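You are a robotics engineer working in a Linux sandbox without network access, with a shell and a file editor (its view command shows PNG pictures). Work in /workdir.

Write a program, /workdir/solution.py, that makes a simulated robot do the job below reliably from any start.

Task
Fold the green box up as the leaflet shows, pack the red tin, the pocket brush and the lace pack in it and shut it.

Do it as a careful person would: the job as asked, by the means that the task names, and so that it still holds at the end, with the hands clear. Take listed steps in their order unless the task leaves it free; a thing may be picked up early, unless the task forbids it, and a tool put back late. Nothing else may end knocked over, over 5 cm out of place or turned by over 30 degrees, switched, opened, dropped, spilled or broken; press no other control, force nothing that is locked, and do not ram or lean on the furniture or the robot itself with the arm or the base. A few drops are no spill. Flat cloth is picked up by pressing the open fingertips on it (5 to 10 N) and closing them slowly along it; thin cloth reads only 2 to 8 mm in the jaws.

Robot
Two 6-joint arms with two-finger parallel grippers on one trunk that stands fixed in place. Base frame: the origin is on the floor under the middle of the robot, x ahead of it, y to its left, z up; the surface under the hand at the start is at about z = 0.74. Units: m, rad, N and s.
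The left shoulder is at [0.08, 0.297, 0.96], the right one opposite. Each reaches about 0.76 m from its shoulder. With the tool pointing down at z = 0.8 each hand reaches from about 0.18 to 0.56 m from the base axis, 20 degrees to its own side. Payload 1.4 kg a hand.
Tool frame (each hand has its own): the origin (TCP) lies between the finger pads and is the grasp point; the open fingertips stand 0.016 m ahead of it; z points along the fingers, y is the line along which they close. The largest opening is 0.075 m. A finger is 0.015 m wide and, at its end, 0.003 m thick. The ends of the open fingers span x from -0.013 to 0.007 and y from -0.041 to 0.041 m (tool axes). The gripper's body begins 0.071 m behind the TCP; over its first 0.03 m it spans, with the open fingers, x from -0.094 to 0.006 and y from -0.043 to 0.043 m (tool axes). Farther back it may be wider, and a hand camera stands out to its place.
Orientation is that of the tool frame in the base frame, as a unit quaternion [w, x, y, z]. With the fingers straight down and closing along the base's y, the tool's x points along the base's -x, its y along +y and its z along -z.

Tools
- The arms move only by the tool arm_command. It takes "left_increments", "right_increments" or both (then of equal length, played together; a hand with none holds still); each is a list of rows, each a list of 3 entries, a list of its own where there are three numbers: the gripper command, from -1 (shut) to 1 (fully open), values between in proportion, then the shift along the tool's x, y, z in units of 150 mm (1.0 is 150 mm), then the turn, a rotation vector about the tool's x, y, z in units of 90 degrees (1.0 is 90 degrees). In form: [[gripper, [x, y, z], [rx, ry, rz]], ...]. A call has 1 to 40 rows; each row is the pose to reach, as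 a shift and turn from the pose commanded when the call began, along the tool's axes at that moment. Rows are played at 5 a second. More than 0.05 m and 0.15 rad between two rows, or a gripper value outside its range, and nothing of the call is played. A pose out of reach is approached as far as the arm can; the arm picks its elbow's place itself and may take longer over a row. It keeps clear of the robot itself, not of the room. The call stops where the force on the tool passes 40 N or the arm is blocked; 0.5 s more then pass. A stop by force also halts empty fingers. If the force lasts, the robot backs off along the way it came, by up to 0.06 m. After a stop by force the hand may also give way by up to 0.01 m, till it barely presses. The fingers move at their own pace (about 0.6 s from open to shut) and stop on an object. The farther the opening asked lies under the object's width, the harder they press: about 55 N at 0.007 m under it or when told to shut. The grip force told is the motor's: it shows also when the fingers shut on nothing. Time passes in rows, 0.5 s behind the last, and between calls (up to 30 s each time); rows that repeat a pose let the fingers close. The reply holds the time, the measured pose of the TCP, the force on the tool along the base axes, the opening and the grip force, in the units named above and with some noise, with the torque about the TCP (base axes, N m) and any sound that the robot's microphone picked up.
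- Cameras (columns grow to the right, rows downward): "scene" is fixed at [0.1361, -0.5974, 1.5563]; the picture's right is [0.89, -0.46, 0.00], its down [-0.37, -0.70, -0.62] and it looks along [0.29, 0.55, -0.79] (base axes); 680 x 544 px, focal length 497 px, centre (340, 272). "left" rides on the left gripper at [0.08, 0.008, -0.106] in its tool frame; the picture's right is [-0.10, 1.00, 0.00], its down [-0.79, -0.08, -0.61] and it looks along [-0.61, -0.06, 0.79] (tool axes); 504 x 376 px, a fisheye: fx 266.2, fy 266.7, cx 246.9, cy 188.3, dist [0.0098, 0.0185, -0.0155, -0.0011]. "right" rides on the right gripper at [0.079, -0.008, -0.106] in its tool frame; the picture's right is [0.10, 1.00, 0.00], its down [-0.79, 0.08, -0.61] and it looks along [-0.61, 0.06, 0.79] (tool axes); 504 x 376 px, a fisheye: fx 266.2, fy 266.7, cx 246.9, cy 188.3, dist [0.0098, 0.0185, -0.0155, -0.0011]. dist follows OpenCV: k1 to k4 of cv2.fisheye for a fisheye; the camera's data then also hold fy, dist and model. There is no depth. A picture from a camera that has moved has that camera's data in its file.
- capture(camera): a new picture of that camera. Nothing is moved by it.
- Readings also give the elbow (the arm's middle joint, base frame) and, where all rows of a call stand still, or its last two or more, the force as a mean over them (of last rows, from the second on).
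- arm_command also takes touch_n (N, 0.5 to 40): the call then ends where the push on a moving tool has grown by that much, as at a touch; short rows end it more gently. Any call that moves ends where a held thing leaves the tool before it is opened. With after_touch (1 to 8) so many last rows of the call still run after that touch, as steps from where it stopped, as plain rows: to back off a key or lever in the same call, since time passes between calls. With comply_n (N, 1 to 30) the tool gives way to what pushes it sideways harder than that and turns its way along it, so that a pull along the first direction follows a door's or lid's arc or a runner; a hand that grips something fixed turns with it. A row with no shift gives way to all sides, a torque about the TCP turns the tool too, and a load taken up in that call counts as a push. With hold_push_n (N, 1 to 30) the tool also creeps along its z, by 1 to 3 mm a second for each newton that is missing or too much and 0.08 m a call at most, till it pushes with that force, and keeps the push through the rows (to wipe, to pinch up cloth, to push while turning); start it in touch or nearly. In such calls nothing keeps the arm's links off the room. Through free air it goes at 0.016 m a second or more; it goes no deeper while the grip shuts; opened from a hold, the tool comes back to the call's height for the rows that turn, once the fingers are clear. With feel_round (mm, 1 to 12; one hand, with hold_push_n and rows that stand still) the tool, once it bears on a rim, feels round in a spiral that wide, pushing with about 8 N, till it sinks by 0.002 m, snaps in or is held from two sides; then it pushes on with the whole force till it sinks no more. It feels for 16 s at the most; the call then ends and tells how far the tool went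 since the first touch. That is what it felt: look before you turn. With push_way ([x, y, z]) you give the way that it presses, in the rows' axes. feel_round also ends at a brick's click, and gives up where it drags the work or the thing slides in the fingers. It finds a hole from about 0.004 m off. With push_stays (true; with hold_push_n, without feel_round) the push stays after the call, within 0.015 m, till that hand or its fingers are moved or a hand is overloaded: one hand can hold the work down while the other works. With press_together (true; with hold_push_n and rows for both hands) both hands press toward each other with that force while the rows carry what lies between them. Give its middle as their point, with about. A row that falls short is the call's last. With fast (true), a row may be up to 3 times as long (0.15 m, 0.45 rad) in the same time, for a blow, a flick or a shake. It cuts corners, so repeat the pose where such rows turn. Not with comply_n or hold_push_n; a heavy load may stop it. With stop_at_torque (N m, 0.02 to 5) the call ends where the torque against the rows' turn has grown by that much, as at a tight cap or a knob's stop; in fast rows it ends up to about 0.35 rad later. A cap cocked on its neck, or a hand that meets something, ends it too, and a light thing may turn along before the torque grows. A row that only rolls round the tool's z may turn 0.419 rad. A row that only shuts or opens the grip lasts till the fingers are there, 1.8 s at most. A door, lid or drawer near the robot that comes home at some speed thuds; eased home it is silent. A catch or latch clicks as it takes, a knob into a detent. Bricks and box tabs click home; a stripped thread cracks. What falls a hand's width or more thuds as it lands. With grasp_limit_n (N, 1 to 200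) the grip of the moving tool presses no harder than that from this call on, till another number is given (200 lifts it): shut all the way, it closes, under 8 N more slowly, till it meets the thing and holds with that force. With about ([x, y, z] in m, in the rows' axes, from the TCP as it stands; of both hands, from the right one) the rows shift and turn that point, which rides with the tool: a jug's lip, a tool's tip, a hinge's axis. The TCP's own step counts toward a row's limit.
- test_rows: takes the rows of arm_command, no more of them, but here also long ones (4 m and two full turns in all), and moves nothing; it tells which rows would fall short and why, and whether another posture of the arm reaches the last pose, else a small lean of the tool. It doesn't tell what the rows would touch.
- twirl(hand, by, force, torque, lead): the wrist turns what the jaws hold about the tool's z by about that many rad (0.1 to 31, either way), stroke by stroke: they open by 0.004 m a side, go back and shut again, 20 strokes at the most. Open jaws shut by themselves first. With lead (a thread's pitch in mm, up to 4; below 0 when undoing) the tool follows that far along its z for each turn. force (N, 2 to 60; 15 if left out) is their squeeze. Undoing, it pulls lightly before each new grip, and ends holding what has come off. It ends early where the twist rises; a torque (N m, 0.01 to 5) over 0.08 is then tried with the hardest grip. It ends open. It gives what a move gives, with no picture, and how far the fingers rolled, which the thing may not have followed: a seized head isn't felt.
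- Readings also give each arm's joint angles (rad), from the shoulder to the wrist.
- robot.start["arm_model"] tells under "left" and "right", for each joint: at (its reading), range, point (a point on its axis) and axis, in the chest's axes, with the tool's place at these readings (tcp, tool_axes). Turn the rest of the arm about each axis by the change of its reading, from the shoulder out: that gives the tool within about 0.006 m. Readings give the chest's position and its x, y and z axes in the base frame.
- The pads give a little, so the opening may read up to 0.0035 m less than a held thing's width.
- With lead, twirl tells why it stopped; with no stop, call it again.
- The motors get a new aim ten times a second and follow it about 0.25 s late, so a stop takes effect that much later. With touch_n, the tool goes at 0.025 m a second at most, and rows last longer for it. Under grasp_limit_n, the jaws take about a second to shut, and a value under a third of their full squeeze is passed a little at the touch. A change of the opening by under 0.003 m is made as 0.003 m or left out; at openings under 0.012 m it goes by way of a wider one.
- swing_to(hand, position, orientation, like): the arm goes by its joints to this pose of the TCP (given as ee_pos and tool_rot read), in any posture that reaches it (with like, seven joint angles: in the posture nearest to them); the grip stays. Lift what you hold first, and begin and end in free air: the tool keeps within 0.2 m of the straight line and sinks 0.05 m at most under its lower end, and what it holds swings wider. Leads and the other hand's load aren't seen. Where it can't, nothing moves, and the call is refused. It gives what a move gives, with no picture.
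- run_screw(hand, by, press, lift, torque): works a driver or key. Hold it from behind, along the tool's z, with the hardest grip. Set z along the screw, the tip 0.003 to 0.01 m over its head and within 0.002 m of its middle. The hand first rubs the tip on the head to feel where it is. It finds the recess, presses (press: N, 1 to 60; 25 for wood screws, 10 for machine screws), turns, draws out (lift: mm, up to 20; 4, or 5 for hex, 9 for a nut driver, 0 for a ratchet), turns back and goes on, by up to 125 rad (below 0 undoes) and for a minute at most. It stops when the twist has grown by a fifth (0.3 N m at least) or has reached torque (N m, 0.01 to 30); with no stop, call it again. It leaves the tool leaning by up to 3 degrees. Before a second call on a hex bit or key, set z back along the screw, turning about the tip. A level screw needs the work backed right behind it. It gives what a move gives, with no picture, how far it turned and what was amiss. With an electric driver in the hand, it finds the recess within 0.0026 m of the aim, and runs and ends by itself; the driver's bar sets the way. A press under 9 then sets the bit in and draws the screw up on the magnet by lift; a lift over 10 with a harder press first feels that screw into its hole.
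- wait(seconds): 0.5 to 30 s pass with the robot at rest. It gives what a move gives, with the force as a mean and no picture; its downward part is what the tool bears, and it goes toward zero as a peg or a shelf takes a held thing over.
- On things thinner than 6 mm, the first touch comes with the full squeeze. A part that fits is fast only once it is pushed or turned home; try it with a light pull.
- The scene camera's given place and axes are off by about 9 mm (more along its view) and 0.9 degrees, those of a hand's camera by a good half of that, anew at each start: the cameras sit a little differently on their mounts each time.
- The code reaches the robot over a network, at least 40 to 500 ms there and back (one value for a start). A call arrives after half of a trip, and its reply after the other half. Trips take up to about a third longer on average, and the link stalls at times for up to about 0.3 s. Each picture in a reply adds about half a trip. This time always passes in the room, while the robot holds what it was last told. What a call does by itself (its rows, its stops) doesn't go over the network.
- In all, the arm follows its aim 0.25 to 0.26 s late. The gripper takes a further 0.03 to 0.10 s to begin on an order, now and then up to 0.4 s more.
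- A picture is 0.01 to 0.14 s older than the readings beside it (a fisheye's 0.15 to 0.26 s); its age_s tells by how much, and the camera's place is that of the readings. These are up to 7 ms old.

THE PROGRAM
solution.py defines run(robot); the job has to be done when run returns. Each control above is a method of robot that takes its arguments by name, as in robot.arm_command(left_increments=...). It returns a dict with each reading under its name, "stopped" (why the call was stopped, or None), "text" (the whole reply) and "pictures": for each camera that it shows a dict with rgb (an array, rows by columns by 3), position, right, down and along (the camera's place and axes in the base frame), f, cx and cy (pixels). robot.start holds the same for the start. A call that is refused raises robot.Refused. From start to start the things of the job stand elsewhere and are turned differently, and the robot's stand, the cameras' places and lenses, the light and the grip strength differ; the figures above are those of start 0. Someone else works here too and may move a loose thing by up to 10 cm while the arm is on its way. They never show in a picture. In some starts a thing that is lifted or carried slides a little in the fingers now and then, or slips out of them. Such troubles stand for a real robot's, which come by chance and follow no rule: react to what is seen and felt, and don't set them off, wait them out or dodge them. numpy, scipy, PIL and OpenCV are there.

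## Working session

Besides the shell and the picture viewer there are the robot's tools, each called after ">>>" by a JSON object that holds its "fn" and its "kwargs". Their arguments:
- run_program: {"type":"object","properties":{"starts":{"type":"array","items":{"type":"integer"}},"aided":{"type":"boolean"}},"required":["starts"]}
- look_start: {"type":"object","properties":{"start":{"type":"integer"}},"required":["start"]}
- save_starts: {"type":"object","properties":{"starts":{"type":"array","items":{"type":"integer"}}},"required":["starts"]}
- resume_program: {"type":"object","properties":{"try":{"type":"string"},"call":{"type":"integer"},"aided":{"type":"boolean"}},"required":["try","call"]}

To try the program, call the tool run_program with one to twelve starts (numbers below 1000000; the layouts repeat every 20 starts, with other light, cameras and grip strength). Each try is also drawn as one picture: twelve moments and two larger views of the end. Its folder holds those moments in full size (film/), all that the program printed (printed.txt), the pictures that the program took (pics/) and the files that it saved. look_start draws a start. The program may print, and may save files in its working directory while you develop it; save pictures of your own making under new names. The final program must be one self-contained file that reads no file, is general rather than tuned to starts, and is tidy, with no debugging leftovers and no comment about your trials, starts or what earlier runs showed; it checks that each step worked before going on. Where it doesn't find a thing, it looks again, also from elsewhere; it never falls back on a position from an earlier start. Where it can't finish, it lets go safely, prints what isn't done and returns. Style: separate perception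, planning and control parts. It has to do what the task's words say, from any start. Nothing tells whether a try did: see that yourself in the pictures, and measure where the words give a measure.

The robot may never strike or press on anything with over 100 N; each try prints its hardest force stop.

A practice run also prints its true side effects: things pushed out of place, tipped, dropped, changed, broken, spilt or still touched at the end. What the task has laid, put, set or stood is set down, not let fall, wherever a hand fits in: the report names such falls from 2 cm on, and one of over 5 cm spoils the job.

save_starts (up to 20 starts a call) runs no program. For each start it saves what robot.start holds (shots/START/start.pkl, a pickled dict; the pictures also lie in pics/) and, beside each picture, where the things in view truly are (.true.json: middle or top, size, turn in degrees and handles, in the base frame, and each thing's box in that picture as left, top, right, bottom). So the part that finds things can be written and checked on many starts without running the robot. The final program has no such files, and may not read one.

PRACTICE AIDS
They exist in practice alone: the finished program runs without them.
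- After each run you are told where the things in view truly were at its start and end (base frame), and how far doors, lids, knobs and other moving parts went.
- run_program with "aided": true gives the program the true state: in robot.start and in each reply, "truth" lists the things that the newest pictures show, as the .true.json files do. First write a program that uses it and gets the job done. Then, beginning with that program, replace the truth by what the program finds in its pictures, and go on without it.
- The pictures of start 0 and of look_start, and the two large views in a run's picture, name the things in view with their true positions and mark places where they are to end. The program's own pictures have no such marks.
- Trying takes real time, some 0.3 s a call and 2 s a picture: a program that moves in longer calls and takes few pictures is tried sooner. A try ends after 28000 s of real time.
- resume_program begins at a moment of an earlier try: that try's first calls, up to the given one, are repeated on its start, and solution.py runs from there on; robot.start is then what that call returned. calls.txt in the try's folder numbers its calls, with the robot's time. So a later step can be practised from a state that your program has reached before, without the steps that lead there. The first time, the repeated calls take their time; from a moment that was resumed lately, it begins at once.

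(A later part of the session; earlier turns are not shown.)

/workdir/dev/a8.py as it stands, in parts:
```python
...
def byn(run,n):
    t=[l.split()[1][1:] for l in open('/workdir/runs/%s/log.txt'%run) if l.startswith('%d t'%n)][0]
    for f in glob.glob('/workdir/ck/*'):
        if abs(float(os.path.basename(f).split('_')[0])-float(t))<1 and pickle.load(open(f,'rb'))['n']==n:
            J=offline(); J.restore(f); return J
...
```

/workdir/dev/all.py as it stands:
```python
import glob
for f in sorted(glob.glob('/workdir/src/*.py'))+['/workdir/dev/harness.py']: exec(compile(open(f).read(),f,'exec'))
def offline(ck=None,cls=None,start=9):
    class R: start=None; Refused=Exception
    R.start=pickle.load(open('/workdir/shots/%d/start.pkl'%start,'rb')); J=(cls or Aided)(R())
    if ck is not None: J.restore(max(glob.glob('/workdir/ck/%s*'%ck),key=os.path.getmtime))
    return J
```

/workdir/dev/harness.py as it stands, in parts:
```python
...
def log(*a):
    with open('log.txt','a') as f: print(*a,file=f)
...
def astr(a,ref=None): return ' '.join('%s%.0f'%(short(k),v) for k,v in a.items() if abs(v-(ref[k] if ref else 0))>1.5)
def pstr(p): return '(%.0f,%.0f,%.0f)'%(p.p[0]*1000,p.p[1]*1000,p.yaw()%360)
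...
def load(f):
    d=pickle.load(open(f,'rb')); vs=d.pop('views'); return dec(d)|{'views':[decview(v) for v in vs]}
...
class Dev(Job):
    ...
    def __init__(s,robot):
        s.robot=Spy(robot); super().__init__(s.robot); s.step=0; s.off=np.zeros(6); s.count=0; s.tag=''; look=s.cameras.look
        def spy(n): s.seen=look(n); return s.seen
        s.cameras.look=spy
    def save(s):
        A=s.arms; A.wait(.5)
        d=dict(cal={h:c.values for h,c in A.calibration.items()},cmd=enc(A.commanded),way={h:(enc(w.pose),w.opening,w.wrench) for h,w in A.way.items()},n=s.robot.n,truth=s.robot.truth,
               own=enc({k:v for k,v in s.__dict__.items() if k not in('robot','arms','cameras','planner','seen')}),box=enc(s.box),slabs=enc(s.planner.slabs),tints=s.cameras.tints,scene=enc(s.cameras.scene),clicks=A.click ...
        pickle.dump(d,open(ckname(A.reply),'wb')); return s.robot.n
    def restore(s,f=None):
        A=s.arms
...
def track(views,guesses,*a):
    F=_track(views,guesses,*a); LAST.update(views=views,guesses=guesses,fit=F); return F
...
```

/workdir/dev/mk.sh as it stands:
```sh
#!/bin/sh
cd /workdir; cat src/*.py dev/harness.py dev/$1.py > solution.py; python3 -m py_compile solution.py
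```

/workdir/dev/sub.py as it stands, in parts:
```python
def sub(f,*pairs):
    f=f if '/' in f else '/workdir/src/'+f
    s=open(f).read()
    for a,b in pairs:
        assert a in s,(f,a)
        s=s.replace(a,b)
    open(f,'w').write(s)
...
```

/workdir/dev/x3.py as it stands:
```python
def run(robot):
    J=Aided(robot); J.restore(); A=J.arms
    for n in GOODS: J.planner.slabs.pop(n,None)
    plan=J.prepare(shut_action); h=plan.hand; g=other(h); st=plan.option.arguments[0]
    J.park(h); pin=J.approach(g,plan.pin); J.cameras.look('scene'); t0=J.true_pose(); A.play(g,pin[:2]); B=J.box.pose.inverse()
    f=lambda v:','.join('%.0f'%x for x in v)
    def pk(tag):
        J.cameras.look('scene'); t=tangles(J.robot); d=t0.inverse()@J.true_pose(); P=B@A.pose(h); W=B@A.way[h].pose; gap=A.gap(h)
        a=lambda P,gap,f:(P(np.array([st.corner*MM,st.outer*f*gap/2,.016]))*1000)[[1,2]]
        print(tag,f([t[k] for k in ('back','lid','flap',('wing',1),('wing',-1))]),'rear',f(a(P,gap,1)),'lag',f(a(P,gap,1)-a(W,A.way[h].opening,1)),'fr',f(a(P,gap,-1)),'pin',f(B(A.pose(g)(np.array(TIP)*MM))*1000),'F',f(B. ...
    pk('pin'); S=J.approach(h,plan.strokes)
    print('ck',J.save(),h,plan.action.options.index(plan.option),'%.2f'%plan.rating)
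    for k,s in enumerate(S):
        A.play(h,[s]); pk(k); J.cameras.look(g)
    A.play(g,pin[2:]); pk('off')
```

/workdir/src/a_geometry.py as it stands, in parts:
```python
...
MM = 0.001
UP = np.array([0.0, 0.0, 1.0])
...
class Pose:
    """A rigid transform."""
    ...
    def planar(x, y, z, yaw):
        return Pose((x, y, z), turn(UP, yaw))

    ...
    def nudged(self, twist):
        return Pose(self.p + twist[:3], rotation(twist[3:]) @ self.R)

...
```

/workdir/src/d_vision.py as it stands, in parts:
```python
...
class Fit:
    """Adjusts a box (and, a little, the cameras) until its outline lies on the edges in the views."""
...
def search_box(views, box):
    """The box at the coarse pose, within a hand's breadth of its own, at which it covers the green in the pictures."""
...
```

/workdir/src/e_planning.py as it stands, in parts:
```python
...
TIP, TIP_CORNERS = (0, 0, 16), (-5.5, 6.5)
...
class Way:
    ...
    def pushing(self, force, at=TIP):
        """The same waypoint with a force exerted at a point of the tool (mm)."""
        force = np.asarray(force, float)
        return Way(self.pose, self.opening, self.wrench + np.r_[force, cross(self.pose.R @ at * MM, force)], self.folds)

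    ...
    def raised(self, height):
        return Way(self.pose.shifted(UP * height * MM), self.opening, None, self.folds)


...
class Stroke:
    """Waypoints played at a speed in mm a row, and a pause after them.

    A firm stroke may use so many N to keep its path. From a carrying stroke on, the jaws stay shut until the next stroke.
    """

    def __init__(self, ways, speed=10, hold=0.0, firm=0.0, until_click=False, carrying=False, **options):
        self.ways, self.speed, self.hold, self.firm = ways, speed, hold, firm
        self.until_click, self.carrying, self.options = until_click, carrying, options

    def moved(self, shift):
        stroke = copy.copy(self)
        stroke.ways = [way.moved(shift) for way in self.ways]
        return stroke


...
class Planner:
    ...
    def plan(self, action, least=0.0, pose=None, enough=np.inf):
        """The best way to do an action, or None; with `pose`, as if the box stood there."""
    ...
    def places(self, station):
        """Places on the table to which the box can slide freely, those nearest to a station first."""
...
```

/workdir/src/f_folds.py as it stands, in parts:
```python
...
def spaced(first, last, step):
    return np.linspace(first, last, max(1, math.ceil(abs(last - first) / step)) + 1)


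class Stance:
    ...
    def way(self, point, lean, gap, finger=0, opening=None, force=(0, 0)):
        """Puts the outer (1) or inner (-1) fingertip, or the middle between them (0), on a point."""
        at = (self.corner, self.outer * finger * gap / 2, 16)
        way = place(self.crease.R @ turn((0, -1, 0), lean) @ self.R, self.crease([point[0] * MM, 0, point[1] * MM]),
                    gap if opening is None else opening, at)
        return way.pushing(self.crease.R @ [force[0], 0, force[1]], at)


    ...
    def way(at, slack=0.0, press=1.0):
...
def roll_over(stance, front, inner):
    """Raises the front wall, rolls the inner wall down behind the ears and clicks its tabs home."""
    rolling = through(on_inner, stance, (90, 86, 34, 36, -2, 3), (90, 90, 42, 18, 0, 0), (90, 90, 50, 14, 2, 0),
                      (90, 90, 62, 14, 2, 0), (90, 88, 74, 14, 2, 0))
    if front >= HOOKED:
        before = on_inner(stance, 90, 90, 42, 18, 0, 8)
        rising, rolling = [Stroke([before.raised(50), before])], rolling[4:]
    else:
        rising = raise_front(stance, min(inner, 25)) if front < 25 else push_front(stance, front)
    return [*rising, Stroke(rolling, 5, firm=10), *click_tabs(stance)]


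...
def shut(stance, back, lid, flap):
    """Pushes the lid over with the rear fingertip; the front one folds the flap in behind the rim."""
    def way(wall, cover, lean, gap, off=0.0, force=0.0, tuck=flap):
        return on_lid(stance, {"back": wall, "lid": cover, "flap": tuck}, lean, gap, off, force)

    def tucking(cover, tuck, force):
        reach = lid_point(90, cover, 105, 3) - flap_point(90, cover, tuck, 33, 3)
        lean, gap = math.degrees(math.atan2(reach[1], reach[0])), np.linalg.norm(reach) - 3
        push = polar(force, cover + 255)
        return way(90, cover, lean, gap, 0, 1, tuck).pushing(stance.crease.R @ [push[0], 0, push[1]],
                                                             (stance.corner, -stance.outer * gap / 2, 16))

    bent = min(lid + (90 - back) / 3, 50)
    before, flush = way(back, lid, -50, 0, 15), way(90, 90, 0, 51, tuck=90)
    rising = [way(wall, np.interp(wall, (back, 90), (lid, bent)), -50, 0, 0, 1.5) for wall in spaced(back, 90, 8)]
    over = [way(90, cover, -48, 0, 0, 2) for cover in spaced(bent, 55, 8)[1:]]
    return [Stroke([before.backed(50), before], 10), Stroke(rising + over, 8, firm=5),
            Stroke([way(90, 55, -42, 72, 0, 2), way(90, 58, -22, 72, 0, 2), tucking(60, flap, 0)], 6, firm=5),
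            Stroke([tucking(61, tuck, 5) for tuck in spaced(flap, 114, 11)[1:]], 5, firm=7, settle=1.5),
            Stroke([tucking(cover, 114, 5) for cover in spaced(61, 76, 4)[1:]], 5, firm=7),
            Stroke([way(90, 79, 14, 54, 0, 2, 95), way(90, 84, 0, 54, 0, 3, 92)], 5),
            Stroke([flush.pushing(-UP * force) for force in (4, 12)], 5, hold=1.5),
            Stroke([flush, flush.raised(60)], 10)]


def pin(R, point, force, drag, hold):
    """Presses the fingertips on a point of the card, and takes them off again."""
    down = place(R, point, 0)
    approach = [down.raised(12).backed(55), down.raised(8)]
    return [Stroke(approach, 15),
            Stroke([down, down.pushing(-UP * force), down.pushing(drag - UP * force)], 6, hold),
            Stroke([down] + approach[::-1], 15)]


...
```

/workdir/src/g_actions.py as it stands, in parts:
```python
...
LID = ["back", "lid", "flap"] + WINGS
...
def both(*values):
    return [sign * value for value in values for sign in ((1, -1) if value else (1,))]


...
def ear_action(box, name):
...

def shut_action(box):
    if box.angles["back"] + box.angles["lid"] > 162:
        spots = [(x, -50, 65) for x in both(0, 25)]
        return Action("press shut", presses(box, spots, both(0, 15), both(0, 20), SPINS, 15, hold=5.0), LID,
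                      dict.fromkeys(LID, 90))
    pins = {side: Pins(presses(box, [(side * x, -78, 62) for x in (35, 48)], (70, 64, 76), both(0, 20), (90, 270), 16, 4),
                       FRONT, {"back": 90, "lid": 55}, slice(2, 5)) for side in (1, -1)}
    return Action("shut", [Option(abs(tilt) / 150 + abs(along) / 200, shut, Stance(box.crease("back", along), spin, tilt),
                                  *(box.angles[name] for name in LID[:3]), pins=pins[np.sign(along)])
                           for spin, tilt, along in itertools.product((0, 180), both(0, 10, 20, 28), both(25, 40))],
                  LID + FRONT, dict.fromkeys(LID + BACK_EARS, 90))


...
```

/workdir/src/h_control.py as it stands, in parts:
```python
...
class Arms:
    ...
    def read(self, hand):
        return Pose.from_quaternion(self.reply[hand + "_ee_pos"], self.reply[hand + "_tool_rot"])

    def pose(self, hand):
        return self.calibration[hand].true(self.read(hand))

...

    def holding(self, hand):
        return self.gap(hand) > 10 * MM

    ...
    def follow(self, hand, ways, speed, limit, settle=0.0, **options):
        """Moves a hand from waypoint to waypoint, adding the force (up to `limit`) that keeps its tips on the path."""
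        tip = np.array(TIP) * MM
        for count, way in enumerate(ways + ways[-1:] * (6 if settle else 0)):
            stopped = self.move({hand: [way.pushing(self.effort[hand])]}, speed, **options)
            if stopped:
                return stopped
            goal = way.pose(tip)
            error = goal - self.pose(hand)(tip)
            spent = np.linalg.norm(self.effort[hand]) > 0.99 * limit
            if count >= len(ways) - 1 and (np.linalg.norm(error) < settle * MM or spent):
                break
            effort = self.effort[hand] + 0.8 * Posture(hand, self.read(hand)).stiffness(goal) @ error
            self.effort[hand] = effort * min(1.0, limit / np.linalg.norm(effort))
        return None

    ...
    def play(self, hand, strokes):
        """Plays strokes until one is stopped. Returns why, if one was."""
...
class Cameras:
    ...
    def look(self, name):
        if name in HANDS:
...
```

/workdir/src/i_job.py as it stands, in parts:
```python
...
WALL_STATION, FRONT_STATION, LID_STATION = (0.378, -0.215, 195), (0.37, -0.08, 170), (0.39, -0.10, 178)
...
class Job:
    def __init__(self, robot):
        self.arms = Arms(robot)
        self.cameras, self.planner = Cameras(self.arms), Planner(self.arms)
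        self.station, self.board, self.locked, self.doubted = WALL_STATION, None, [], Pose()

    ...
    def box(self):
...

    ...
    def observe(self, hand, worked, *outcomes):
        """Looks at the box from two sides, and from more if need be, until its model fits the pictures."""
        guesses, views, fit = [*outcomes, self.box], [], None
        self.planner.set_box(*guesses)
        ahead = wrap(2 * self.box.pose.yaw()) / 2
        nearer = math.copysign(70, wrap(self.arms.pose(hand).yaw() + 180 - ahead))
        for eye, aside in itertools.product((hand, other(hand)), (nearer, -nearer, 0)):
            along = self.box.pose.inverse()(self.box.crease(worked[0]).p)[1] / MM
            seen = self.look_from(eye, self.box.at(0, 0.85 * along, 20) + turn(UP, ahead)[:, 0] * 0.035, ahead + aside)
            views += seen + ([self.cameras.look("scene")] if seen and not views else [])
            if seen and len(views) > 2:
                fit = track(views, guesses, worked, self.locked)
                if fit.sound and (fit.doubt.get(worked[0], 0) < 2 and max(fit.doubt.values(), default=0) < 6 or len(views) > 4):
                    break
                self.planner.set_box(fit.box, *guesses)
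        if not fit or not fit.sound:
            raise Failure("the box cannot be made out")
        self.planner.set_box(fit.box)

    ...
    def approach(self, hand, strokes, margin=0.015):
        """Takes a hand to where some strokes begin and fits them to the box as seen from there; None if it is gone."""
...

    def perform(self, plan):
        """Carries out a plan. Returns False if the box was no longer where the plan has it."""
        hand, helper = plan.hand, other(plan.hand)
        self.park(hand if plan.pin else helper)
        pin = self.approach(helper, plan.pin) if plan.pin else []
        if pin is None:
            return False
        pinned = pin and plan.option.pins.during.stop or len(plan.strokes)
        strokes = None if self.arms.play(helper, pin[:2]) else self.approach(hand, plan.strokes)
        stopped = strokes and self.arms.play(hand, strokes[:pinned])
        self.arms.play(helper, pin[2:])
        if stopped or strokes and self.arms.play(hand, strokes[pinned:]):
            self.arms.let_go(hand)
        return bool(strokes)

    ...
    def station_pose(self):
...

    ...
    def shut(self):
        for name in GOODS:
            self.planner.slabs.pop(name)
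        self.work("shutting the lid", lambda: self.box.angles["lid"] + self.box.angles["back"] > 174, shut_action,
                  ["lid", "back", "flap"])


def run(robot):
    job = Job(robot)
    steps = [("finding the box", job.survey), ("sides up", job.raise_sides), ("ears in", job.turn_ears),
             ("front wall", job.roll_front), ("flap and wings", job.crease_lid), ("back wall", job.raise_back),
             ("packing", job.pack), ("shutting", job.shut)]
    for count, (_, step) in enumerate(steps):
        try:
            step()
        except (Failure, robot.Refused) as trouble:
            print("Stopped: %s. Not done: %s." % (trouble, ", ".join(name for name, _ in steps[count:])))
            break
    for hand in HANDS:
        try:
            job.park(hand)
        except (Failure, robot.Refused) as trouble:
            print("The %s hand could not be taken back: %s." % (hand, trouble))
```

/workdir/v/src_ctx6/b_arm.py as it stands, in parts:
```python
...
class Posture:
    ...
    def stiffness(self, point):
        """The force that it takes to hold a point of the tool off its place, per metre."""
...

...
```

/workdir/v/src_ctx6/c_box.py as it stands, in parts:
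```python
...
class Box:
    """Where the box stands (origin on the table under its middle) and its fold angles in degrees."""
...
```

>>> {"fn": "resume_program", "kwargs": {"try": "065_start30", "call": 908, "aided": true}}

```text
start 30: the program ran to its end; ended at 2271 s after 73 calls; force stops 0; side effects: wj box lid is still touched; picture: runs/066_start30/film.png
truly, at the start (base frame, m): green box middle [0.285, -0.21, 0.741], turned -163.0 degrees; red tin middle [0.405, 0.219, 0.757], turned 135.0 degrees; green box inside top [0.285, -0.212, 0.743], turned -163.0 degrees; pocket brush middle [0.344, 0.159, 0.758], turned 135.0 degrees; lace pack middle [0.287, 0.103, 0.756], turned 135.0 degrees; goods board middle [0.351, 0.166, 0.744], turned 135.0 degrees; green box left side middle [0.4, -0.175, 0.741], turned to 0.0 degrees (shut 90.0, open 0.0); green box inner wall middle [0.234, -0.042, 0.741], turned to -0.0 degrees (shut 90.0, open 0.0); green box left front ear middle [0.369, -0.072, 0.741], turned to -0.0 degrees (shut 90.0, open 0.0); green box back wall middle [0.317, -0.316, 0.741], turned to -0.0 degrees (shut 90.0, open 0.0); green box left back ear middle [0.431, -0.278, 0.741], turned to 0.0 degrees (shut 90.0, open 0.0); green box front wall middle [0.253, -0.104, 0.741], turned to -0.0 degrees (shut 90.0, open 0.0); green box wall top middle [0.243, -0.073, 0.741], turned to -0.0 degrees (shut 90.0, open 0.0); green box right side middle [0.169, -0.245, 0.741], turned to -0.0 degrees (shut 90.0, open 0.0); green box right back ear middle [0.201, -0.348, 0.741], turned to 0.0 degrees (shut 90.0, open 0.0); green box right front ear middle [0.138, -0.142, 0.741], turned to -0.0 degrees (shut 90.0, open 0.0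)
truly, at the end (base frame, m): green box middle [0.359, -0.151, 0.741], turned 172.0 degrees; green box lid flap middle [0.37, -0.073, 0.854], turned to 35.8 degrees (shut 90.0, open 0.0); green box wall top middle [0.37, -0.074, 0.799], turned to 93.5 degrees (shut 90.0, open 0.0); green box lid middle [0.357, -0.167, 0.829], turned to 71.3 degrees (shut 90.0, open 0.0); green box inner wall middle [0.37, -0.078, 0.77], turned to 85.8 degrees (shut 90.0, open 0.0); green box front wall middle [0.371, -0.07, 0.771], turned to 89.5 degrees (shut 90.0, open 0.0); green box right front ear middle [0.309, -0.065, 0.771], turned to 89.6 degrees (shut 90.0, open 0.0); green box right lid wing middle [0.274, -0.143, 0.81], turned to 93.9 degrees (shut 90.0, open 0.0); green box left lid wing middle [0.443, -0.167, 0.81], turned to 93.8 degrees (shut 90.0, open 0.0); green box right side middle [0.269, -0.138, 0.771], turned to 89.6 degrees (shut 90.0, open 0.0); goods board middle [0.351, 0.166, 0.744], turned 135.0 degrees; green box back wall middle [0.347, -0.234, 0.771], turned to 85.7 degrees (shut 90.0, open 0.0); green box right back ear middle [0.287, -0.22, 0.771], turned to 89.3 degrees (shut 90.0, open 0.0); leaflet middle [0.687, -0.199, 0.873], turned -101.0 degrees
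truly, parts that move: green box left side turns from 90 (shut) to 0 (open) degrees: 0 at the start, 0 to 148.2 on the way, 89.7 at the end; green box inner wall turns from 90 (shut) to 0 (open) degrees: -0 at the start, -0 to 109.9 on the way, 85.8 at the end; green box left front ear turns from 90 (shut) to 0 (open) degrees: -0 at the start, -27.8 to 151.2 on the way, 89.6 at the end; green box back wall turns from 90 (shut) to 0 (open) degrees: -0 at the start, -0.3 to 90.4 on the way, 85.7 at the end; green box left back ear turns from 90 (shut) to 0 (open) degrees: 0 at the start, -27.8 to 150.9 on the way, 90 at the end; green box front wall turns from 90 (shut) to 0 (open) degrees: -0 at the start, -1.8 to 90.5 on the way, 89.5 at the end; green box wall top turns from 90 (shut) to 0 (open) degrees: -0 at the start, -4.2 to 98.1 on the way, 93.5 at the end; green box right side turns from 90 (shut) to 0 (open) degrees: -0 at the start, -0 to 153.4 on the way, 89.6 at the end
pin 40,-0,73,94,94 rear 416,231 lag 0,-3 fr 371,230 pin -15,-92,4 F 5,-6,10 box 0,0,-0,0
ck 920 right 49 1.00
0 40,-0,73,94,94 rear 234,85 lag 1,0 fr 234,85 pin -15,-92,4 F 2,-3,6 box 0,0,-0,0
1 90,48,73,94,94 rear -1,125 lag 2,-0 fr -1,125 pin -15,-92,4 F 3,-3,7 box 6,-12,-5,13
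2 90,58,75,94,94 rear -21,117 lag -12,3 fr -87,121 pin -15,-92,4 F 2,-3,6 box 11,-14,-9,0
3 90,66,81,94,94 rear -11,111 lag -1,-0 fr -57,100 pin -15,-92,4 F 2,-3,6 box 20,17,-7,0
4 87,76,82,94,94 rear -17,99 lag 3,13 fr -59,75 pin -16,-92,4 F 3,-1,6 box 20,17,-7,0
5 90,84,49,94,94 rear -19,72 lag 4,0 fr -74,71 pin -16,-92,4 F 1,-3,7 box 21,17,-7,0
6 90,88,16,94,94 rear -22,64 lag 11,3 fr -73,61 pin -16,-91,4 F 2,-2,6 box 21,16,-7,0
7 86,71,36,94,94 rear -29,118 lag 3,-3 fr -81,117 pin -16,-91,4 F 3,-3,9 box 21,16,-7,0
off 86,71,36,94,94 rear -30,118 lag 3,-3 fr -81,117 pin -29,-133,83 F 1,1,-3 box 21,16,-7,0
```

```bash
cd /workdir && cat dev/sh2.py dev/sh.py dev/tr.py; ls runs/065_start30/obs* | tail -2; ls runs/065_start34/obs* | tail -2; python3 dev/sh2.py 065_start34/$(basename $(ls runs/065_start34/obs* | tail -1) .pkl)
```

```text
__name__='x'; exec(open('/workdir/dev/sh.py').read())
rows=[]
for a in sys.argv[1:]:
    d=load('/workdir/runs/%s.pkl'%a); ref=d['fit'].folded(d['true']) if 'fit' in d else d['box']
    rows.append(np.hstack([cv2.resize(im,None,fx=440/im.shape[0],fy=440/im.shape[0],interpolation=cv2.INTER_AREA)[:440] for im in [overlay(v,ref) for v in d['views'][:3]]]))
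W=max(r.shape[1] for r in rows); cv2.imwrite('/tmp/o.png',np.vstack([np.pad(r,((0,0),(0,W-r.shape[1]),(0,0))) for r in rows]))
exec(open('/workdir/dev/all.py').read())
def show(F,name='/tmp/o.png',k=1.5,views=None):
    ims=[]
    for i,(o,e) in enumerate(zip(F.outlines,F.errors)):
        if views is not None and i not in views: continue
        v=o.view; im=cv2.resize(np.ascontiguousarray(v.rgb[...,::-1]),None,fx=k,fy=k,interpolation=cv2.INTER_CUBIC)
        b=cv2.resize(v.blocked,None,fx=k,fy=k)>.5; im[b,0]=np.minimum(im[b,0].astype(int)+50,255)
        def dot(u,c): cv2.circle(im,(int(((u[0]+.5)*k-.5)*16),int(((u[1]+.5)*k-.5)*16)),20,c,-1,shift=4)
        for u in o.pixels: dot(u,(0,0,255))
        for u,ee in zip(o.pixels[o.found],e): dot(u,(255,255,0) if abs(ee)<1.5 else (0,200,255))
        ims.append(im)
    H=max(i.shape[0] for i in ims); cv2.imwrite(name,np.hstack([np.pad(i,((0,H-i.shape[0]),(0,0),(0,0))) for i in ims]))
if __name__=='__main__':
    d=load('/workdir/runs/%s.pkl'%sys.argv[1]); ref=d['fit'].folded(d['true'])
    F=Fit(d['views'],ref,.004,reaches=(6,4,3)); print(F.matched,F.expected,F.misfits); show(F,views=[int(a) for a in sys.argv[2].split(',')],k=float(sys.argv[3]))
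exec(open('/workdir/dev/all.py').read())
N=int(sys.argv[1]); T=[]; Q=[]
for r in sys.argv[2:]:
    prev=None
    for f in sorted(glob.glob('/workdir/runs/%s/obs*.pkl'%r)):
        d=load(f); H=d['hinges']; prev=d.get('prev') or prev or Box(d['box'].pose); t=time.time()
        fixed=d.get('fixed',FRONT+SIDES if prev.angles['front']>84 else [])
        F=track(d['views'][:N],[d['box'],prev],H,fixed); T.append(time.time()-t); ref=d['fit']; tr=d['true']; e=ref.pose.inverse()@F.box.pose
        err={k:F.box.angles[k]-tr[k] for k in HINGES if k in tr and k not in fixed}; Q.append(F.matched/F.expected)
        bad=[k for k in err if abs(err[k])>3 and (k in H or abs(err[k])>6)]; weak=[k for k in H if F.doubt.get(k,0)>2.5]
        if bad or np.linalg.norm(e.p)>.002 or abs(e.yaw())>.6 or F.matched<.7*F.expected:
            print(r[4:],f[-7:-4],d['tag'][:5],'%d/%d'%(F.matched,F.expected),e.p[:2]*1000,'%.1f'%e.yaw(),' '.join('%s%.0f%+.0f(%.1f)'%(short(k),tr[k],err[k],F.doubt.get(k,0)) for k in bad),'weak',*map(short,weak))
        prev=ref
print(len(T),'mean %.1f max %.1f'%(np.mean(T),max(T)),np.percentile(Q,[0,5,50])*100)
runs/065_start30/obs097.pkl
runs/065_start30/obs100.pkl
runs/065_start34/obs099.pkl
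runs/065_start34/obs102.pkl
```

View /tmp/o.png

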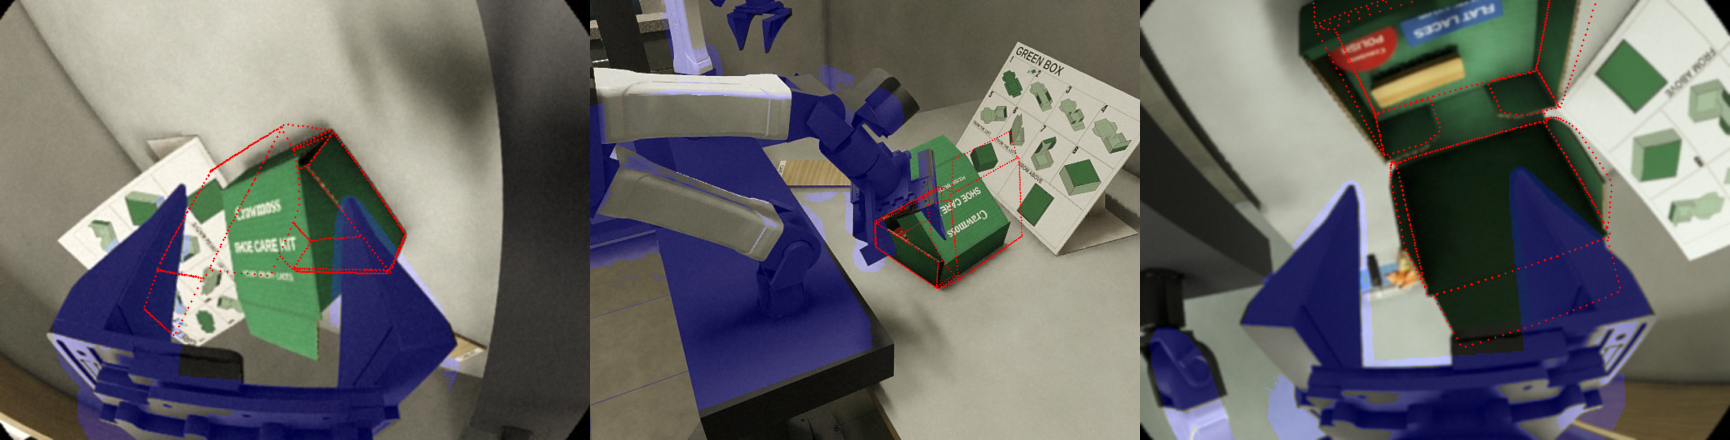

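```bash
cd /workdir && cat > dev/tr2.py <<'EOF'
exec(open('/workdir/dev/all.py').read())
for a in sys.argv[1:]:
    d=load('/workdir/runs/%s.pkl'%a); tb=d['truth']['green box']; T=Box(Pose.planar(*tb['centre'][:2],.74,tb['yaw']).nudged(d['off']),d['prev'].angles|{k:v for k,v in d['true'].items() if k not in d['fixed']})
    print(a,'true',pstr(T.pose),astr(T.angles,d['prev'].angles),'prev',pstr(d['prev'].pose),[v.name[0] for v in d['views']])
    for N in (3,len(d['views'])):
        V=d['views'][:N]; F=Fit(V,T,.008,dict.fromkeys(LID,3)); print(' truefit %d/%d'%(F.matched,F.expected),['%d/%d'%((abs(e)<1.5).sum(),o.expected) for o,e in zip(F.outlines,F.errors)])
        print('  search',[pstr(search_box(V,g).pose) for g in (d['box'],d['prev'])],end=' ')
        t=time.time(); F=_track(V,[d['box'],d['prev']],d['hinges'],d['fixed']); print('track',pstr(F.box.pose),astr(F.box.angles,T.angles),'%d/%d %.0fs'%(F.matched,F.expected,time.time()-t))
EOF
python3 dev/tr2.py 065_start34/obs102 065_start30/obs100 065_start34/obs091 065_start34/obs093
```

```text
065_start34/obs102 true (393,-172,201) ba49 li54 fl4 be+89 w+88 be-89 w-93 prev (375,-199,170) ['r', 's', 'l']
 truefit 152/534 ['38/161', '0/229', '114/144']
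  search ['(395,-159,194)', '(395,-149,194)'] track (400,-156,197) ba83 li42 fl49 be+86 w+91 be-86 w-96 258/517 7s
 truefit 152/534 ['38/161', '0/229', '114/144']
  search ['(395,-159,194)', '(395,-149,194)'] track (400,-156,197) ba83 li42 fl49 be+86 w+91 be-86 w-96 258/517 8s
065_start30/obs100 true (413,-167,207) ba82 fl0 w-92 prev (438,-104,206) ['r', 's', 'r', 'l', 'l']
 truefit 37/524 ['5/208', '30/154', '2/162']
  search ['(428,-94,194)', '(428,-84,194)'] track (428,-93,190) ba66 li85 w+90 w-90 276/569 8s
 truefit 76/876 ['7/217', '28/165', '0/189', '9/217', '32/88']
  search ['(428,-94,194)', '(428,-84,194)'] track (428,-90,189) ba54 li89 fl3 w+8 w-90 327/995 13s
065_start34/obs091 true (405,-124,164) ba80 li55 fl47 w+90 w-94 prev (392,-102,185) ['r', 's', 'r']
 truefit 100/401 ['1/75', '9/192', '90/134']
  search ['(362,-182,167)', '(392,-102,155)'] track (362,-181,165) ba70 li66 fl34 w-90 245/408 7s
 truefit 100/401 ['1/75', '9/192', '90/134']
  search ['(362,-182,167)', '(392,-102,155)'] track (362,-181,165) ba70 li66 fl34 w-90 245/408 5s
065_start34/obs093 true (405,-124,164) ba51 li54 fl47 be+88 w-94 prev (362,-181,165) ['r', 's', 'r']
 truefit 272/327 ['52/57', '106/141', '114/129']
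  search ['(402,-141,165)', '(402,-141,165)'] track (404,-124,164) li55 fl34 be+90 w-90 198/321 6s
 truefit 272/327 ['52/57', '106/141', '114/129']
  search ['(402,-141,165)', '(402,-141,165)'] track (404,-124,164) li55 fl34 be+90 w-90 198/321 6s
```

```bash
cd /workdir && python3 - <<'EOF'
exec(open('dev/sub.py').read())
sub('g_actions.py',('[(side * x, -78, 62) for x in (35, 48)], (70, 64, 76), both(0, 20), (90, 270), 16, 4)','[(side * x, -71, 63) for x in (35, 48)], (70, 64, 76), both(0, 20), (90, 270), 16, 3)'))
sub('f_folds.py',('Stroke([flush, flush.raised(60)], 10)]','Stroke([flush, flush.raised(60), flush.raised(140)], 10)]'))
sub('/workdir/dev/x3.py',("A.play(h,[s]); pk(k); J.cameras.look(g)\n    A.play(g,pin[2:]); pk('off')","A.play(h,[s]); pk(k)\n        if k==4: A.play(g,pin[2:]); pk('off')"),("A.play(g,pin[:2]); B=","A.play(g,pin[:1]); B="),("pk('pin');","pk('over'); A.play(g,[Stroke(pin[1].ways[:1],6)]); pk('down'); A.play(g,pin[1:2]); pk('pin');"))
EOF
sh dev/mk.sh x3
```

```text
(no output)
```

>>> {"fn": "resume_program", "kwargs": {"try": "065_start30", "call": 908, "aided": true}}

```text
start 30: the program ran to its end; ended at 2262 s after 59 calls; force stops 0; side effects: none; picture: runs/067_start30/film.png
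truly, at the start (base frame, m): green box middle [0.285, -0.21, 0.741], turned -163.0 degrees; red tin middle [0.405, 0.219, 0.757], turned 135.0 degrees; green box inside top [0.285, -0.212, 0.743], turned -163.0 degrees; pocket brush middle [0.344, 0.159, 0.758], turned 135.0 degrees; lace pack middle [0.287, 0.103, 0.756], turned 135.0 degrees; goods board middle [0.351, 0.166, 0.744], turned 135.0 degrees; green box left side middle [0.4, -0.175, 0.741], turned to 0.0 degrees (shut 90.0, open 0.0); green box inner wall middle [0.234, -0.042, 0.741], turned to -0.0 degrees (shut 90.0, open 0.0); green box left front ear middle [0.369, -0.072, 0.741], turned to -0.0 degrees (shut 90.0, open 0.0); green box back wall middle [0.317, -0.316, 0.741], turned to -0.0 degrees (shut 90.0, open 0.0); green box left back ear middle [0.431, -0.278, 0.741], turned to 0.0 degrees (shut 90.0, open 0.0); green box front wall middle [0.253, -0.104, 0.741], turned to -0.0 degrees (shut 90.0, open 0.0); green box wall top middle [0.243, -0.073, 0.741], turned to -0.0 degrees (shut 90.0, open 0.0); green box right side middle [0.169, -0.245, 0.741], turned to -0.0 degrees (shut 90.0, open 0.0); green box right back ear middle [0.201, -0.348, 0.741], turned to 0.0 degrees (shut 90.0, open 0.0); green box right front ear middle [0.138, -0.142, 0.741], turned to -0.0 degrees (shut 90.0, open 0.0)
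truly, at the end (base frame, m): green box middle [0.38, -0.139, 0.741], turned 179.0 degrees; pocket brush middle [0.351, -0.169, 0.753], turned 178.0 degrees; green box wall top middle [0.381, -0.06, 0.799], turned to 93.6 degrees (shut 90.0, open 0.0); green box front wall middle [0.381, -0.057, 0.771], turned to 89.5 degrees (shut 90.0, open 0.0); green box lid flap middle [0.381, -0.069, 0.777], turned to 88.1 degrees (shut 90.0, open 0.0); green box inner wall middle [0.381, -0.064, 0.77], turned to 85.7 degrees (shut 90.0, open 0.0); green box lid middle [0.379, -0.146, 0.8], turned to 91.6 degrees (shut 90.0, open 0.0); green box left lid wing middle [0.465, -0.144, 0.778], turned to 93.1 degrees (shut 90.0, open 0.0); green box left side middle [0.471, -0.141, 0.771], turned to 89.7 degrees (shut 90.0, open 0.0); goods board middle [0.351, 0.166, 0.744], turned 135.0 degrees; green box right lid wing middle [0.294, -0.14, 0.778], turned to 93.4 degrees (shut 90.0, open 0.0); green box right side middle [0.288, -0.137, 0.771], turned to 89.7 degrees (shut 90.0, open 0.0); green box left back ear middle [0.44, -0.219, 0.771], turned to 89.5 degrees (shut 90.0, open 0.0); green box right back ear middle [0.316, -0.216, 0.771], turned to 89.5 degrees (shut 90.0, open 0.0); green box back wall middle [0.378, -0.221, 0.771], turned to 87.8 degrees (shut 90.0, open 0.0); leaflet middle [0.687, -0.199, 0.873], turned -101.0 degrees
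truly, parts that move: green box left side turns from 90 (shut) to 0 (open) degrees: 0 at the start, 0 to 89.7 on the way, 89.7 at the end; green box inner wall turns from 90 (shut) to 0 (open) degrees: -0 at the start, -0 to 85.7 on the way, 85.7 at the end; green box left front ear turns from 90 (shut) to 0 (open) degrees: -0 at the start, -0 to -0 on the way, -0 at the end; green box back wall turns from 90 (shut) to 0 (open) degrees: -0 at the start, -0 to 90.4 on the way, 87.8 at the end; green box left back ear turns from 90 (shut) to 0 (open) degrees: 0 at the start, 0 to 90 on the way, 89.5 at the end; green box front wall turns from 90 (shut) to 0 (open) degrees: -0 at the start, -0 to 90.3 on the way, 89.5 at the end; green box wall top turns from 90 (shut) to 0 (open) degrees: -0 at the start, -0 to 93.6 on the way, 93.6 at the end; green box right side turns from 90 (shut) to 0 (open) degrees: -0 at the start, -0 to 89.7 on the way, 89.7 at the end
over 40,-0,73,94,94 rear 417,231 lag 1,-3 fr 372,231 pin -45,-76,74 F 1,-1,2 box 0,0,-0,0
down 40,-0,73,94,94 rear 417,231 lag 1,-3 fr 372,231 pin -44,-76,65 F 1,0,1 box 0,0,-0,0
pin 40,-0,73,94,94 rear 417,231 lag 1,-3 fr 372,231 pin -42,-75,54 F -0,-2,16 box 0,0,-0,0
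ck 923 right 49 0.92
0 40,-0,73,94,94 rear 231,85 lag 1,-0 fr 231,85 pin -42,-75,54 F 0,-1,15 box 0,0,-0,0
1 90,54,73,94,94 rear -5,124 lag -0,-1 fr -5,124 pin -42,-75,54 F 0,-0,14 box 0,0,-0,0
2 90,61,73,94,94 rear -17,115 lag -6,2 fr -84,118 pin -42,-75,54 F -0,-1,14 box 0,0,-0,0
3 85,69,98,94,94 rear -13,111 lag -1,-0 fr -59,100 pin -42,-75,54 F -0,-1,14 box 0,0,-0,0
4 87,81,100,93,93 rear -22,85 lag -0,-0 fr -65,63 pin -42,-75,54 F 0,-2,14 box 0,0,-0,0
off 87,81,99,93,93 rear -22,86 lag 0,-0 fr -64,63 pin -42,-126,85 F -4,2,-4 box -0,1,-0,0
5 88,90,89,93,93 rear -20,66 lag 6,-6 fr -74,65 pin -39,-127,83 F 1,-0,-1 box -0,5,-0,0
6 88,92,88,93,93 rear -24,62 lag 11,1 fr -75,60 pin -39,-127,83 F 1,1,-1 box -0,5,-0,0
7 88,92,88,93,93 rear -34,198 lag 1,-3 fr -85,197 pin -39,-127,83 F -1,0,-0 box -0,4,-0,0
```

```bash
cd /workdir && python3 - <<'EOF'
exec(open('dev/sub.py').read())
sub('e_planning.py',('''    A firm stroke may use so many N to keep its path. From a carrying stroke on, the jaws stay shut until the next stroke.
''','''    A firm stroke may use so many N to keep its path. A stroke has failed unless it ends `within` so many mm of its goal.
    From a carrying stroke on, the jaws stay shut until the next stroke.
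'''),('firm=0.0, until_click=False','firm=0.0, within=np.inf, until_click=False'),
('self.ways, self.speed, self.hold, self.firm = ways, speed, hold, firm','self.ways, self.speed, self.hold, self.firm, self.within = ways, speed, hold, firm, within'))
sub('h_control.py',('''        tip = np.array(TIP) * MM
        for count''','''        for count'''),('''            goal = way.pose(tip)
            error = goal - self.pose(hand)(tip)
''','''            error = self.lag(hand)
'''),('.stiffness(goal) @ error','.stiffness(way.pose(np.array(TIP) * MM)) @ error'),
('''    def holding(self, hand):''','''    def lag(self, hand):
        """From where a hand's fingertips are to where they should be."""
        tip = np.array(TIP) * MM
        return self.way[hand].pose(tip) - self.pose(hand)(tip)

    def holding(self, hand):'''),
('''            if stopped:
                return stopped
            if stroke.hold:''','''            if stopped or np.linalg.norm(self.lag(hand)) > stroke.within * MM:
                return stopped or "off its path"
            if stroke.hold:'''))
sub('f_folds.py',('for cover in spaced(61, 76, 4)[1:]], 5, firm=7)','for cover in spaced(61, 76, 4)[1:]], 5, firm=7, within=7)'),
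('down.pushing(drag - UP * force)], 6, hold)','down.pushing(drag - UP * force)], 6, hold, within=28)'),
('Stroke(rolling, 5, firm=10)','Stroke(rolling, 5, firm=10, within=18)'))
sub('g_actions.py',('def shut_action(box):','def shut_action(box, slips=0):'),('(side * x, -71, 63)','(side * x, min(2 * slips - 71, -67), 63)'))
sub('i_job.py',('''        strokes = None if self.arms.play(helper, pin[:2]) else self.approach(hand, plan.strokes)
''','''        slipped = bool(self.arms.play(helper, pin[:2]))
        self.slips += slipped
        strokes = None if slipped else self.approach(hand, plan.strokes)
'''),('self.locked, self.doubted = WALL_STATION, None, [], Pose()','self.locked, self.doubted, self.slips = WALL_STATION, None, [], Pose(), 0'),
('''> 174, shut_action,
                  ["lid", "back", "flap"])''','''> 174,
                  lambda box: shut_action(box, self.slips), ["lid", "back", "flap"])'''),
('''        guesses, views, fit = [*outcomes, self.box], [], None
''','''        guesses, views, fit = [*outcomes, self.box], [], None
        if not outcomes or worked[0] == "lid":
            guesses.insert(0, track([self.cameras.look(eye) for eye in (hand, "scene")], guesses, worked, self.locked).box)
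'''),('''until its model fits the pictures."""''','''until its model fits the pictures.

        If it may have been moved or its lid may have sprung up, a first look is taken before the hand moves.
        """'''))
sub('/workdir/dev/harness.py',("        def spy(n): s.seen=look(n); return s.seen\n","""        def spy(n): s.seen=look(n); return s.seen
        play=s.arms.play
        def pl(h,S):
            r=play(h,S)
            if r: log('  stopped',h,r[:40],s.arms.lag(h)*1000)
            return r
        s.arms.play=pl
"""))
EOF
grep -n "def force" -A2 src/h_control.py; grep -n "\.force(" src/*.py; python3 - <<'EOF'
__name__='x'; exec(open('/workdir/dev/a8.py').read())
J=byn('065_start31',360); act=ear_action(J.box,('front ear',-1)); print(astr(J.box.angles),pstr(J.box.pose),{k:pstr(s.pose) for k,s in J.planner.slabs.items()})
P=list(J.planner.places(J.station_pose())); print(len(P)); t=time.time(); R=[]
for k,p in enumerate(P):
    pl=J.planner.plan(act,-.1,p,enough=.85)
    if pl: R.append((round(pl.rating,2),round(pl.option.penalty,2),k,pstr(p),pl.hand[0]))
print(time.time()-t,sorted(R)[::-1][:12])
EOF
```

```text
33:    def force(self, hand):
34-        return np.array(self.reply.get(hand + "_mean force", self.reply[hand + "_contact_force"]))
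35-
s+87 fe+90 be+90 s-91 fe--40 be-91 (382,-216,185) {'board': '(512,108,78)', 'goods': '(512,108,78)', 'leaflet': '(769,-288,0)'}
337
11.291065692901611 [(0.17, 0.0, 185, '(393,-295,211)', 'r'), (0.12, 0.0, 172, '(378,-295,211)', 'r'), (-0.03, 0.0, 137, '(393,-275,211)', 'r'), (-0.04, 0.47, 79, '(378,-155,203)', 'l'), (-0.08, 0.0, 130, '(348,-155,187)', 'l'), (-0.08, 0.0, 116, '(378,-275,211)', 'r'), (-0.09, 0.2, 75, '(363,-155,195)', 'l'), (-0.1, 0.47, 99, '(393,-155,203)', 'l')]
```

```bash
cd /workdir; ls; wc -l src/*.py dev/*.py dev/*.sh; cat dev/mk.sh; cat dev/lg.sh; cat dev/a8.py
```

```text
__pycache__
ck
dev
pics
runs
shots
solution.py
src
start0
v
   124 src/a_geometry.py
   123 src/b_arm.py
   144 src/c_box.py
   454 src/d_vision.py
   299 src/e_planning.py
   329 src/f_folds.py
   195 src/g_actions.py
   183 src/h_control.py
   410 src/i_job.py
    13 dev/a10.py
     9 dev/a11.py
    15 dev/a3.py
    30 dev/a4.py
    48 dev/a5.py
    40 dev/a6.py
    13 dev/a7.py
    13 dev/a8.py
     5 dev/a9.py
     7 dev/all.py
    12 dev/ap.py
     8 dev/ap2.py
    12 dev/bias.py
    26 dev/cam.py
    51 dev/dry.py
    22 dev/e1.py
    29 dev/e2.py
    20 dev/e3.py
     5 dev/g1.py
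    13 dev/g2.py
    10 dev/g3.py
   131 dev/harness.py
    22 dev/lay.py
    72 dev/lib.py
     9 dev/m2.py
    22 dev/maps.py
    85 dev/model.py
     8 dev/mont.py
    15 dev/sh.py
     6 dev/sh2.py
     8 dev/sh3.py
    21 dev/shade.py
    11 dev/sub.py
    15 dev/t1.py
    10 dev/t2.py
     6 dev/t3.py
    15 dev/t4.py
    14 dev/tr.py
     8 dev/tr2.py
     1 dev/x1.py
    17 dev/x2.py
    15 dev/x3.py
     3 dev/lg.sh
     2 dev/mk.sh
     1 dev/trall.sh
  3179 total
#!/bin/sh
cd /workdir; cat src/*.py dev/harness.py dev/$1.py > solution.py; python3 -m py_compile solution.py
#!/bin/sh
# compact log
for r in "$@"; do echo "== $r"; grep -v "left the tool" $r/log.txt | sed -E 's/ t[0-9]+ / /; s/ r1.00//; s/ p0.00//; s/ \| v3 0\.[789][0-9]/ |/; s/ at \([0-9,-]*\)//; s/ d \[ ?-?[0-5] +-?[0-5]\] -?[01]\.[0-9]//; s/ \|$//; s/ ~[012]\b//g; s/arm_command //' | cut -c1-140 | tr '\n' ';' ; echo; done
exec(open('/workdir/dev/all.py').read())
def byn(run,n):
    t=[l.split()[1][1:] for l in open('/workdir/runs/%s/log.txt'%run) if l.startswith('%d t'%n)][0]
    for f in glob.glob('/workdir/ck/*'):
        if abs(float(os.path.basename(f).split('_')[0])-float(t))<1 and pickle.load(open(f,'rb'))['n']==n:
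            J=offline(); J.restore(f); return J
def detail(J,plan):
    P=J.planner; h=plan.hand
    for i,s in enumerate(plan.strokes):
        for w in s.ways[::max(1,len(s.ways)//5)]+s.ways[-1:]:
            c=J.arms.command(h,w); p=Posture(h,c); print(i,'margin %.2f clear %.0f self %.0f'%(p.margin,1000*P.clearance(h,w,plan.action.touched),1000*P.self_clearance(h,c,w.opening,None)),np.degrees(p.joints))
if __name__=='__main__':
  J=byn('049_start1',272); plan=J.planner.plan(ear_action(J.box,('front ear',-1)),.05); print(plan.rating,plan.option.penalty); detail(J,plan); print(J.box.pose.inverse()(plan.pin[1].ways[0].pose.p)*1000)
```

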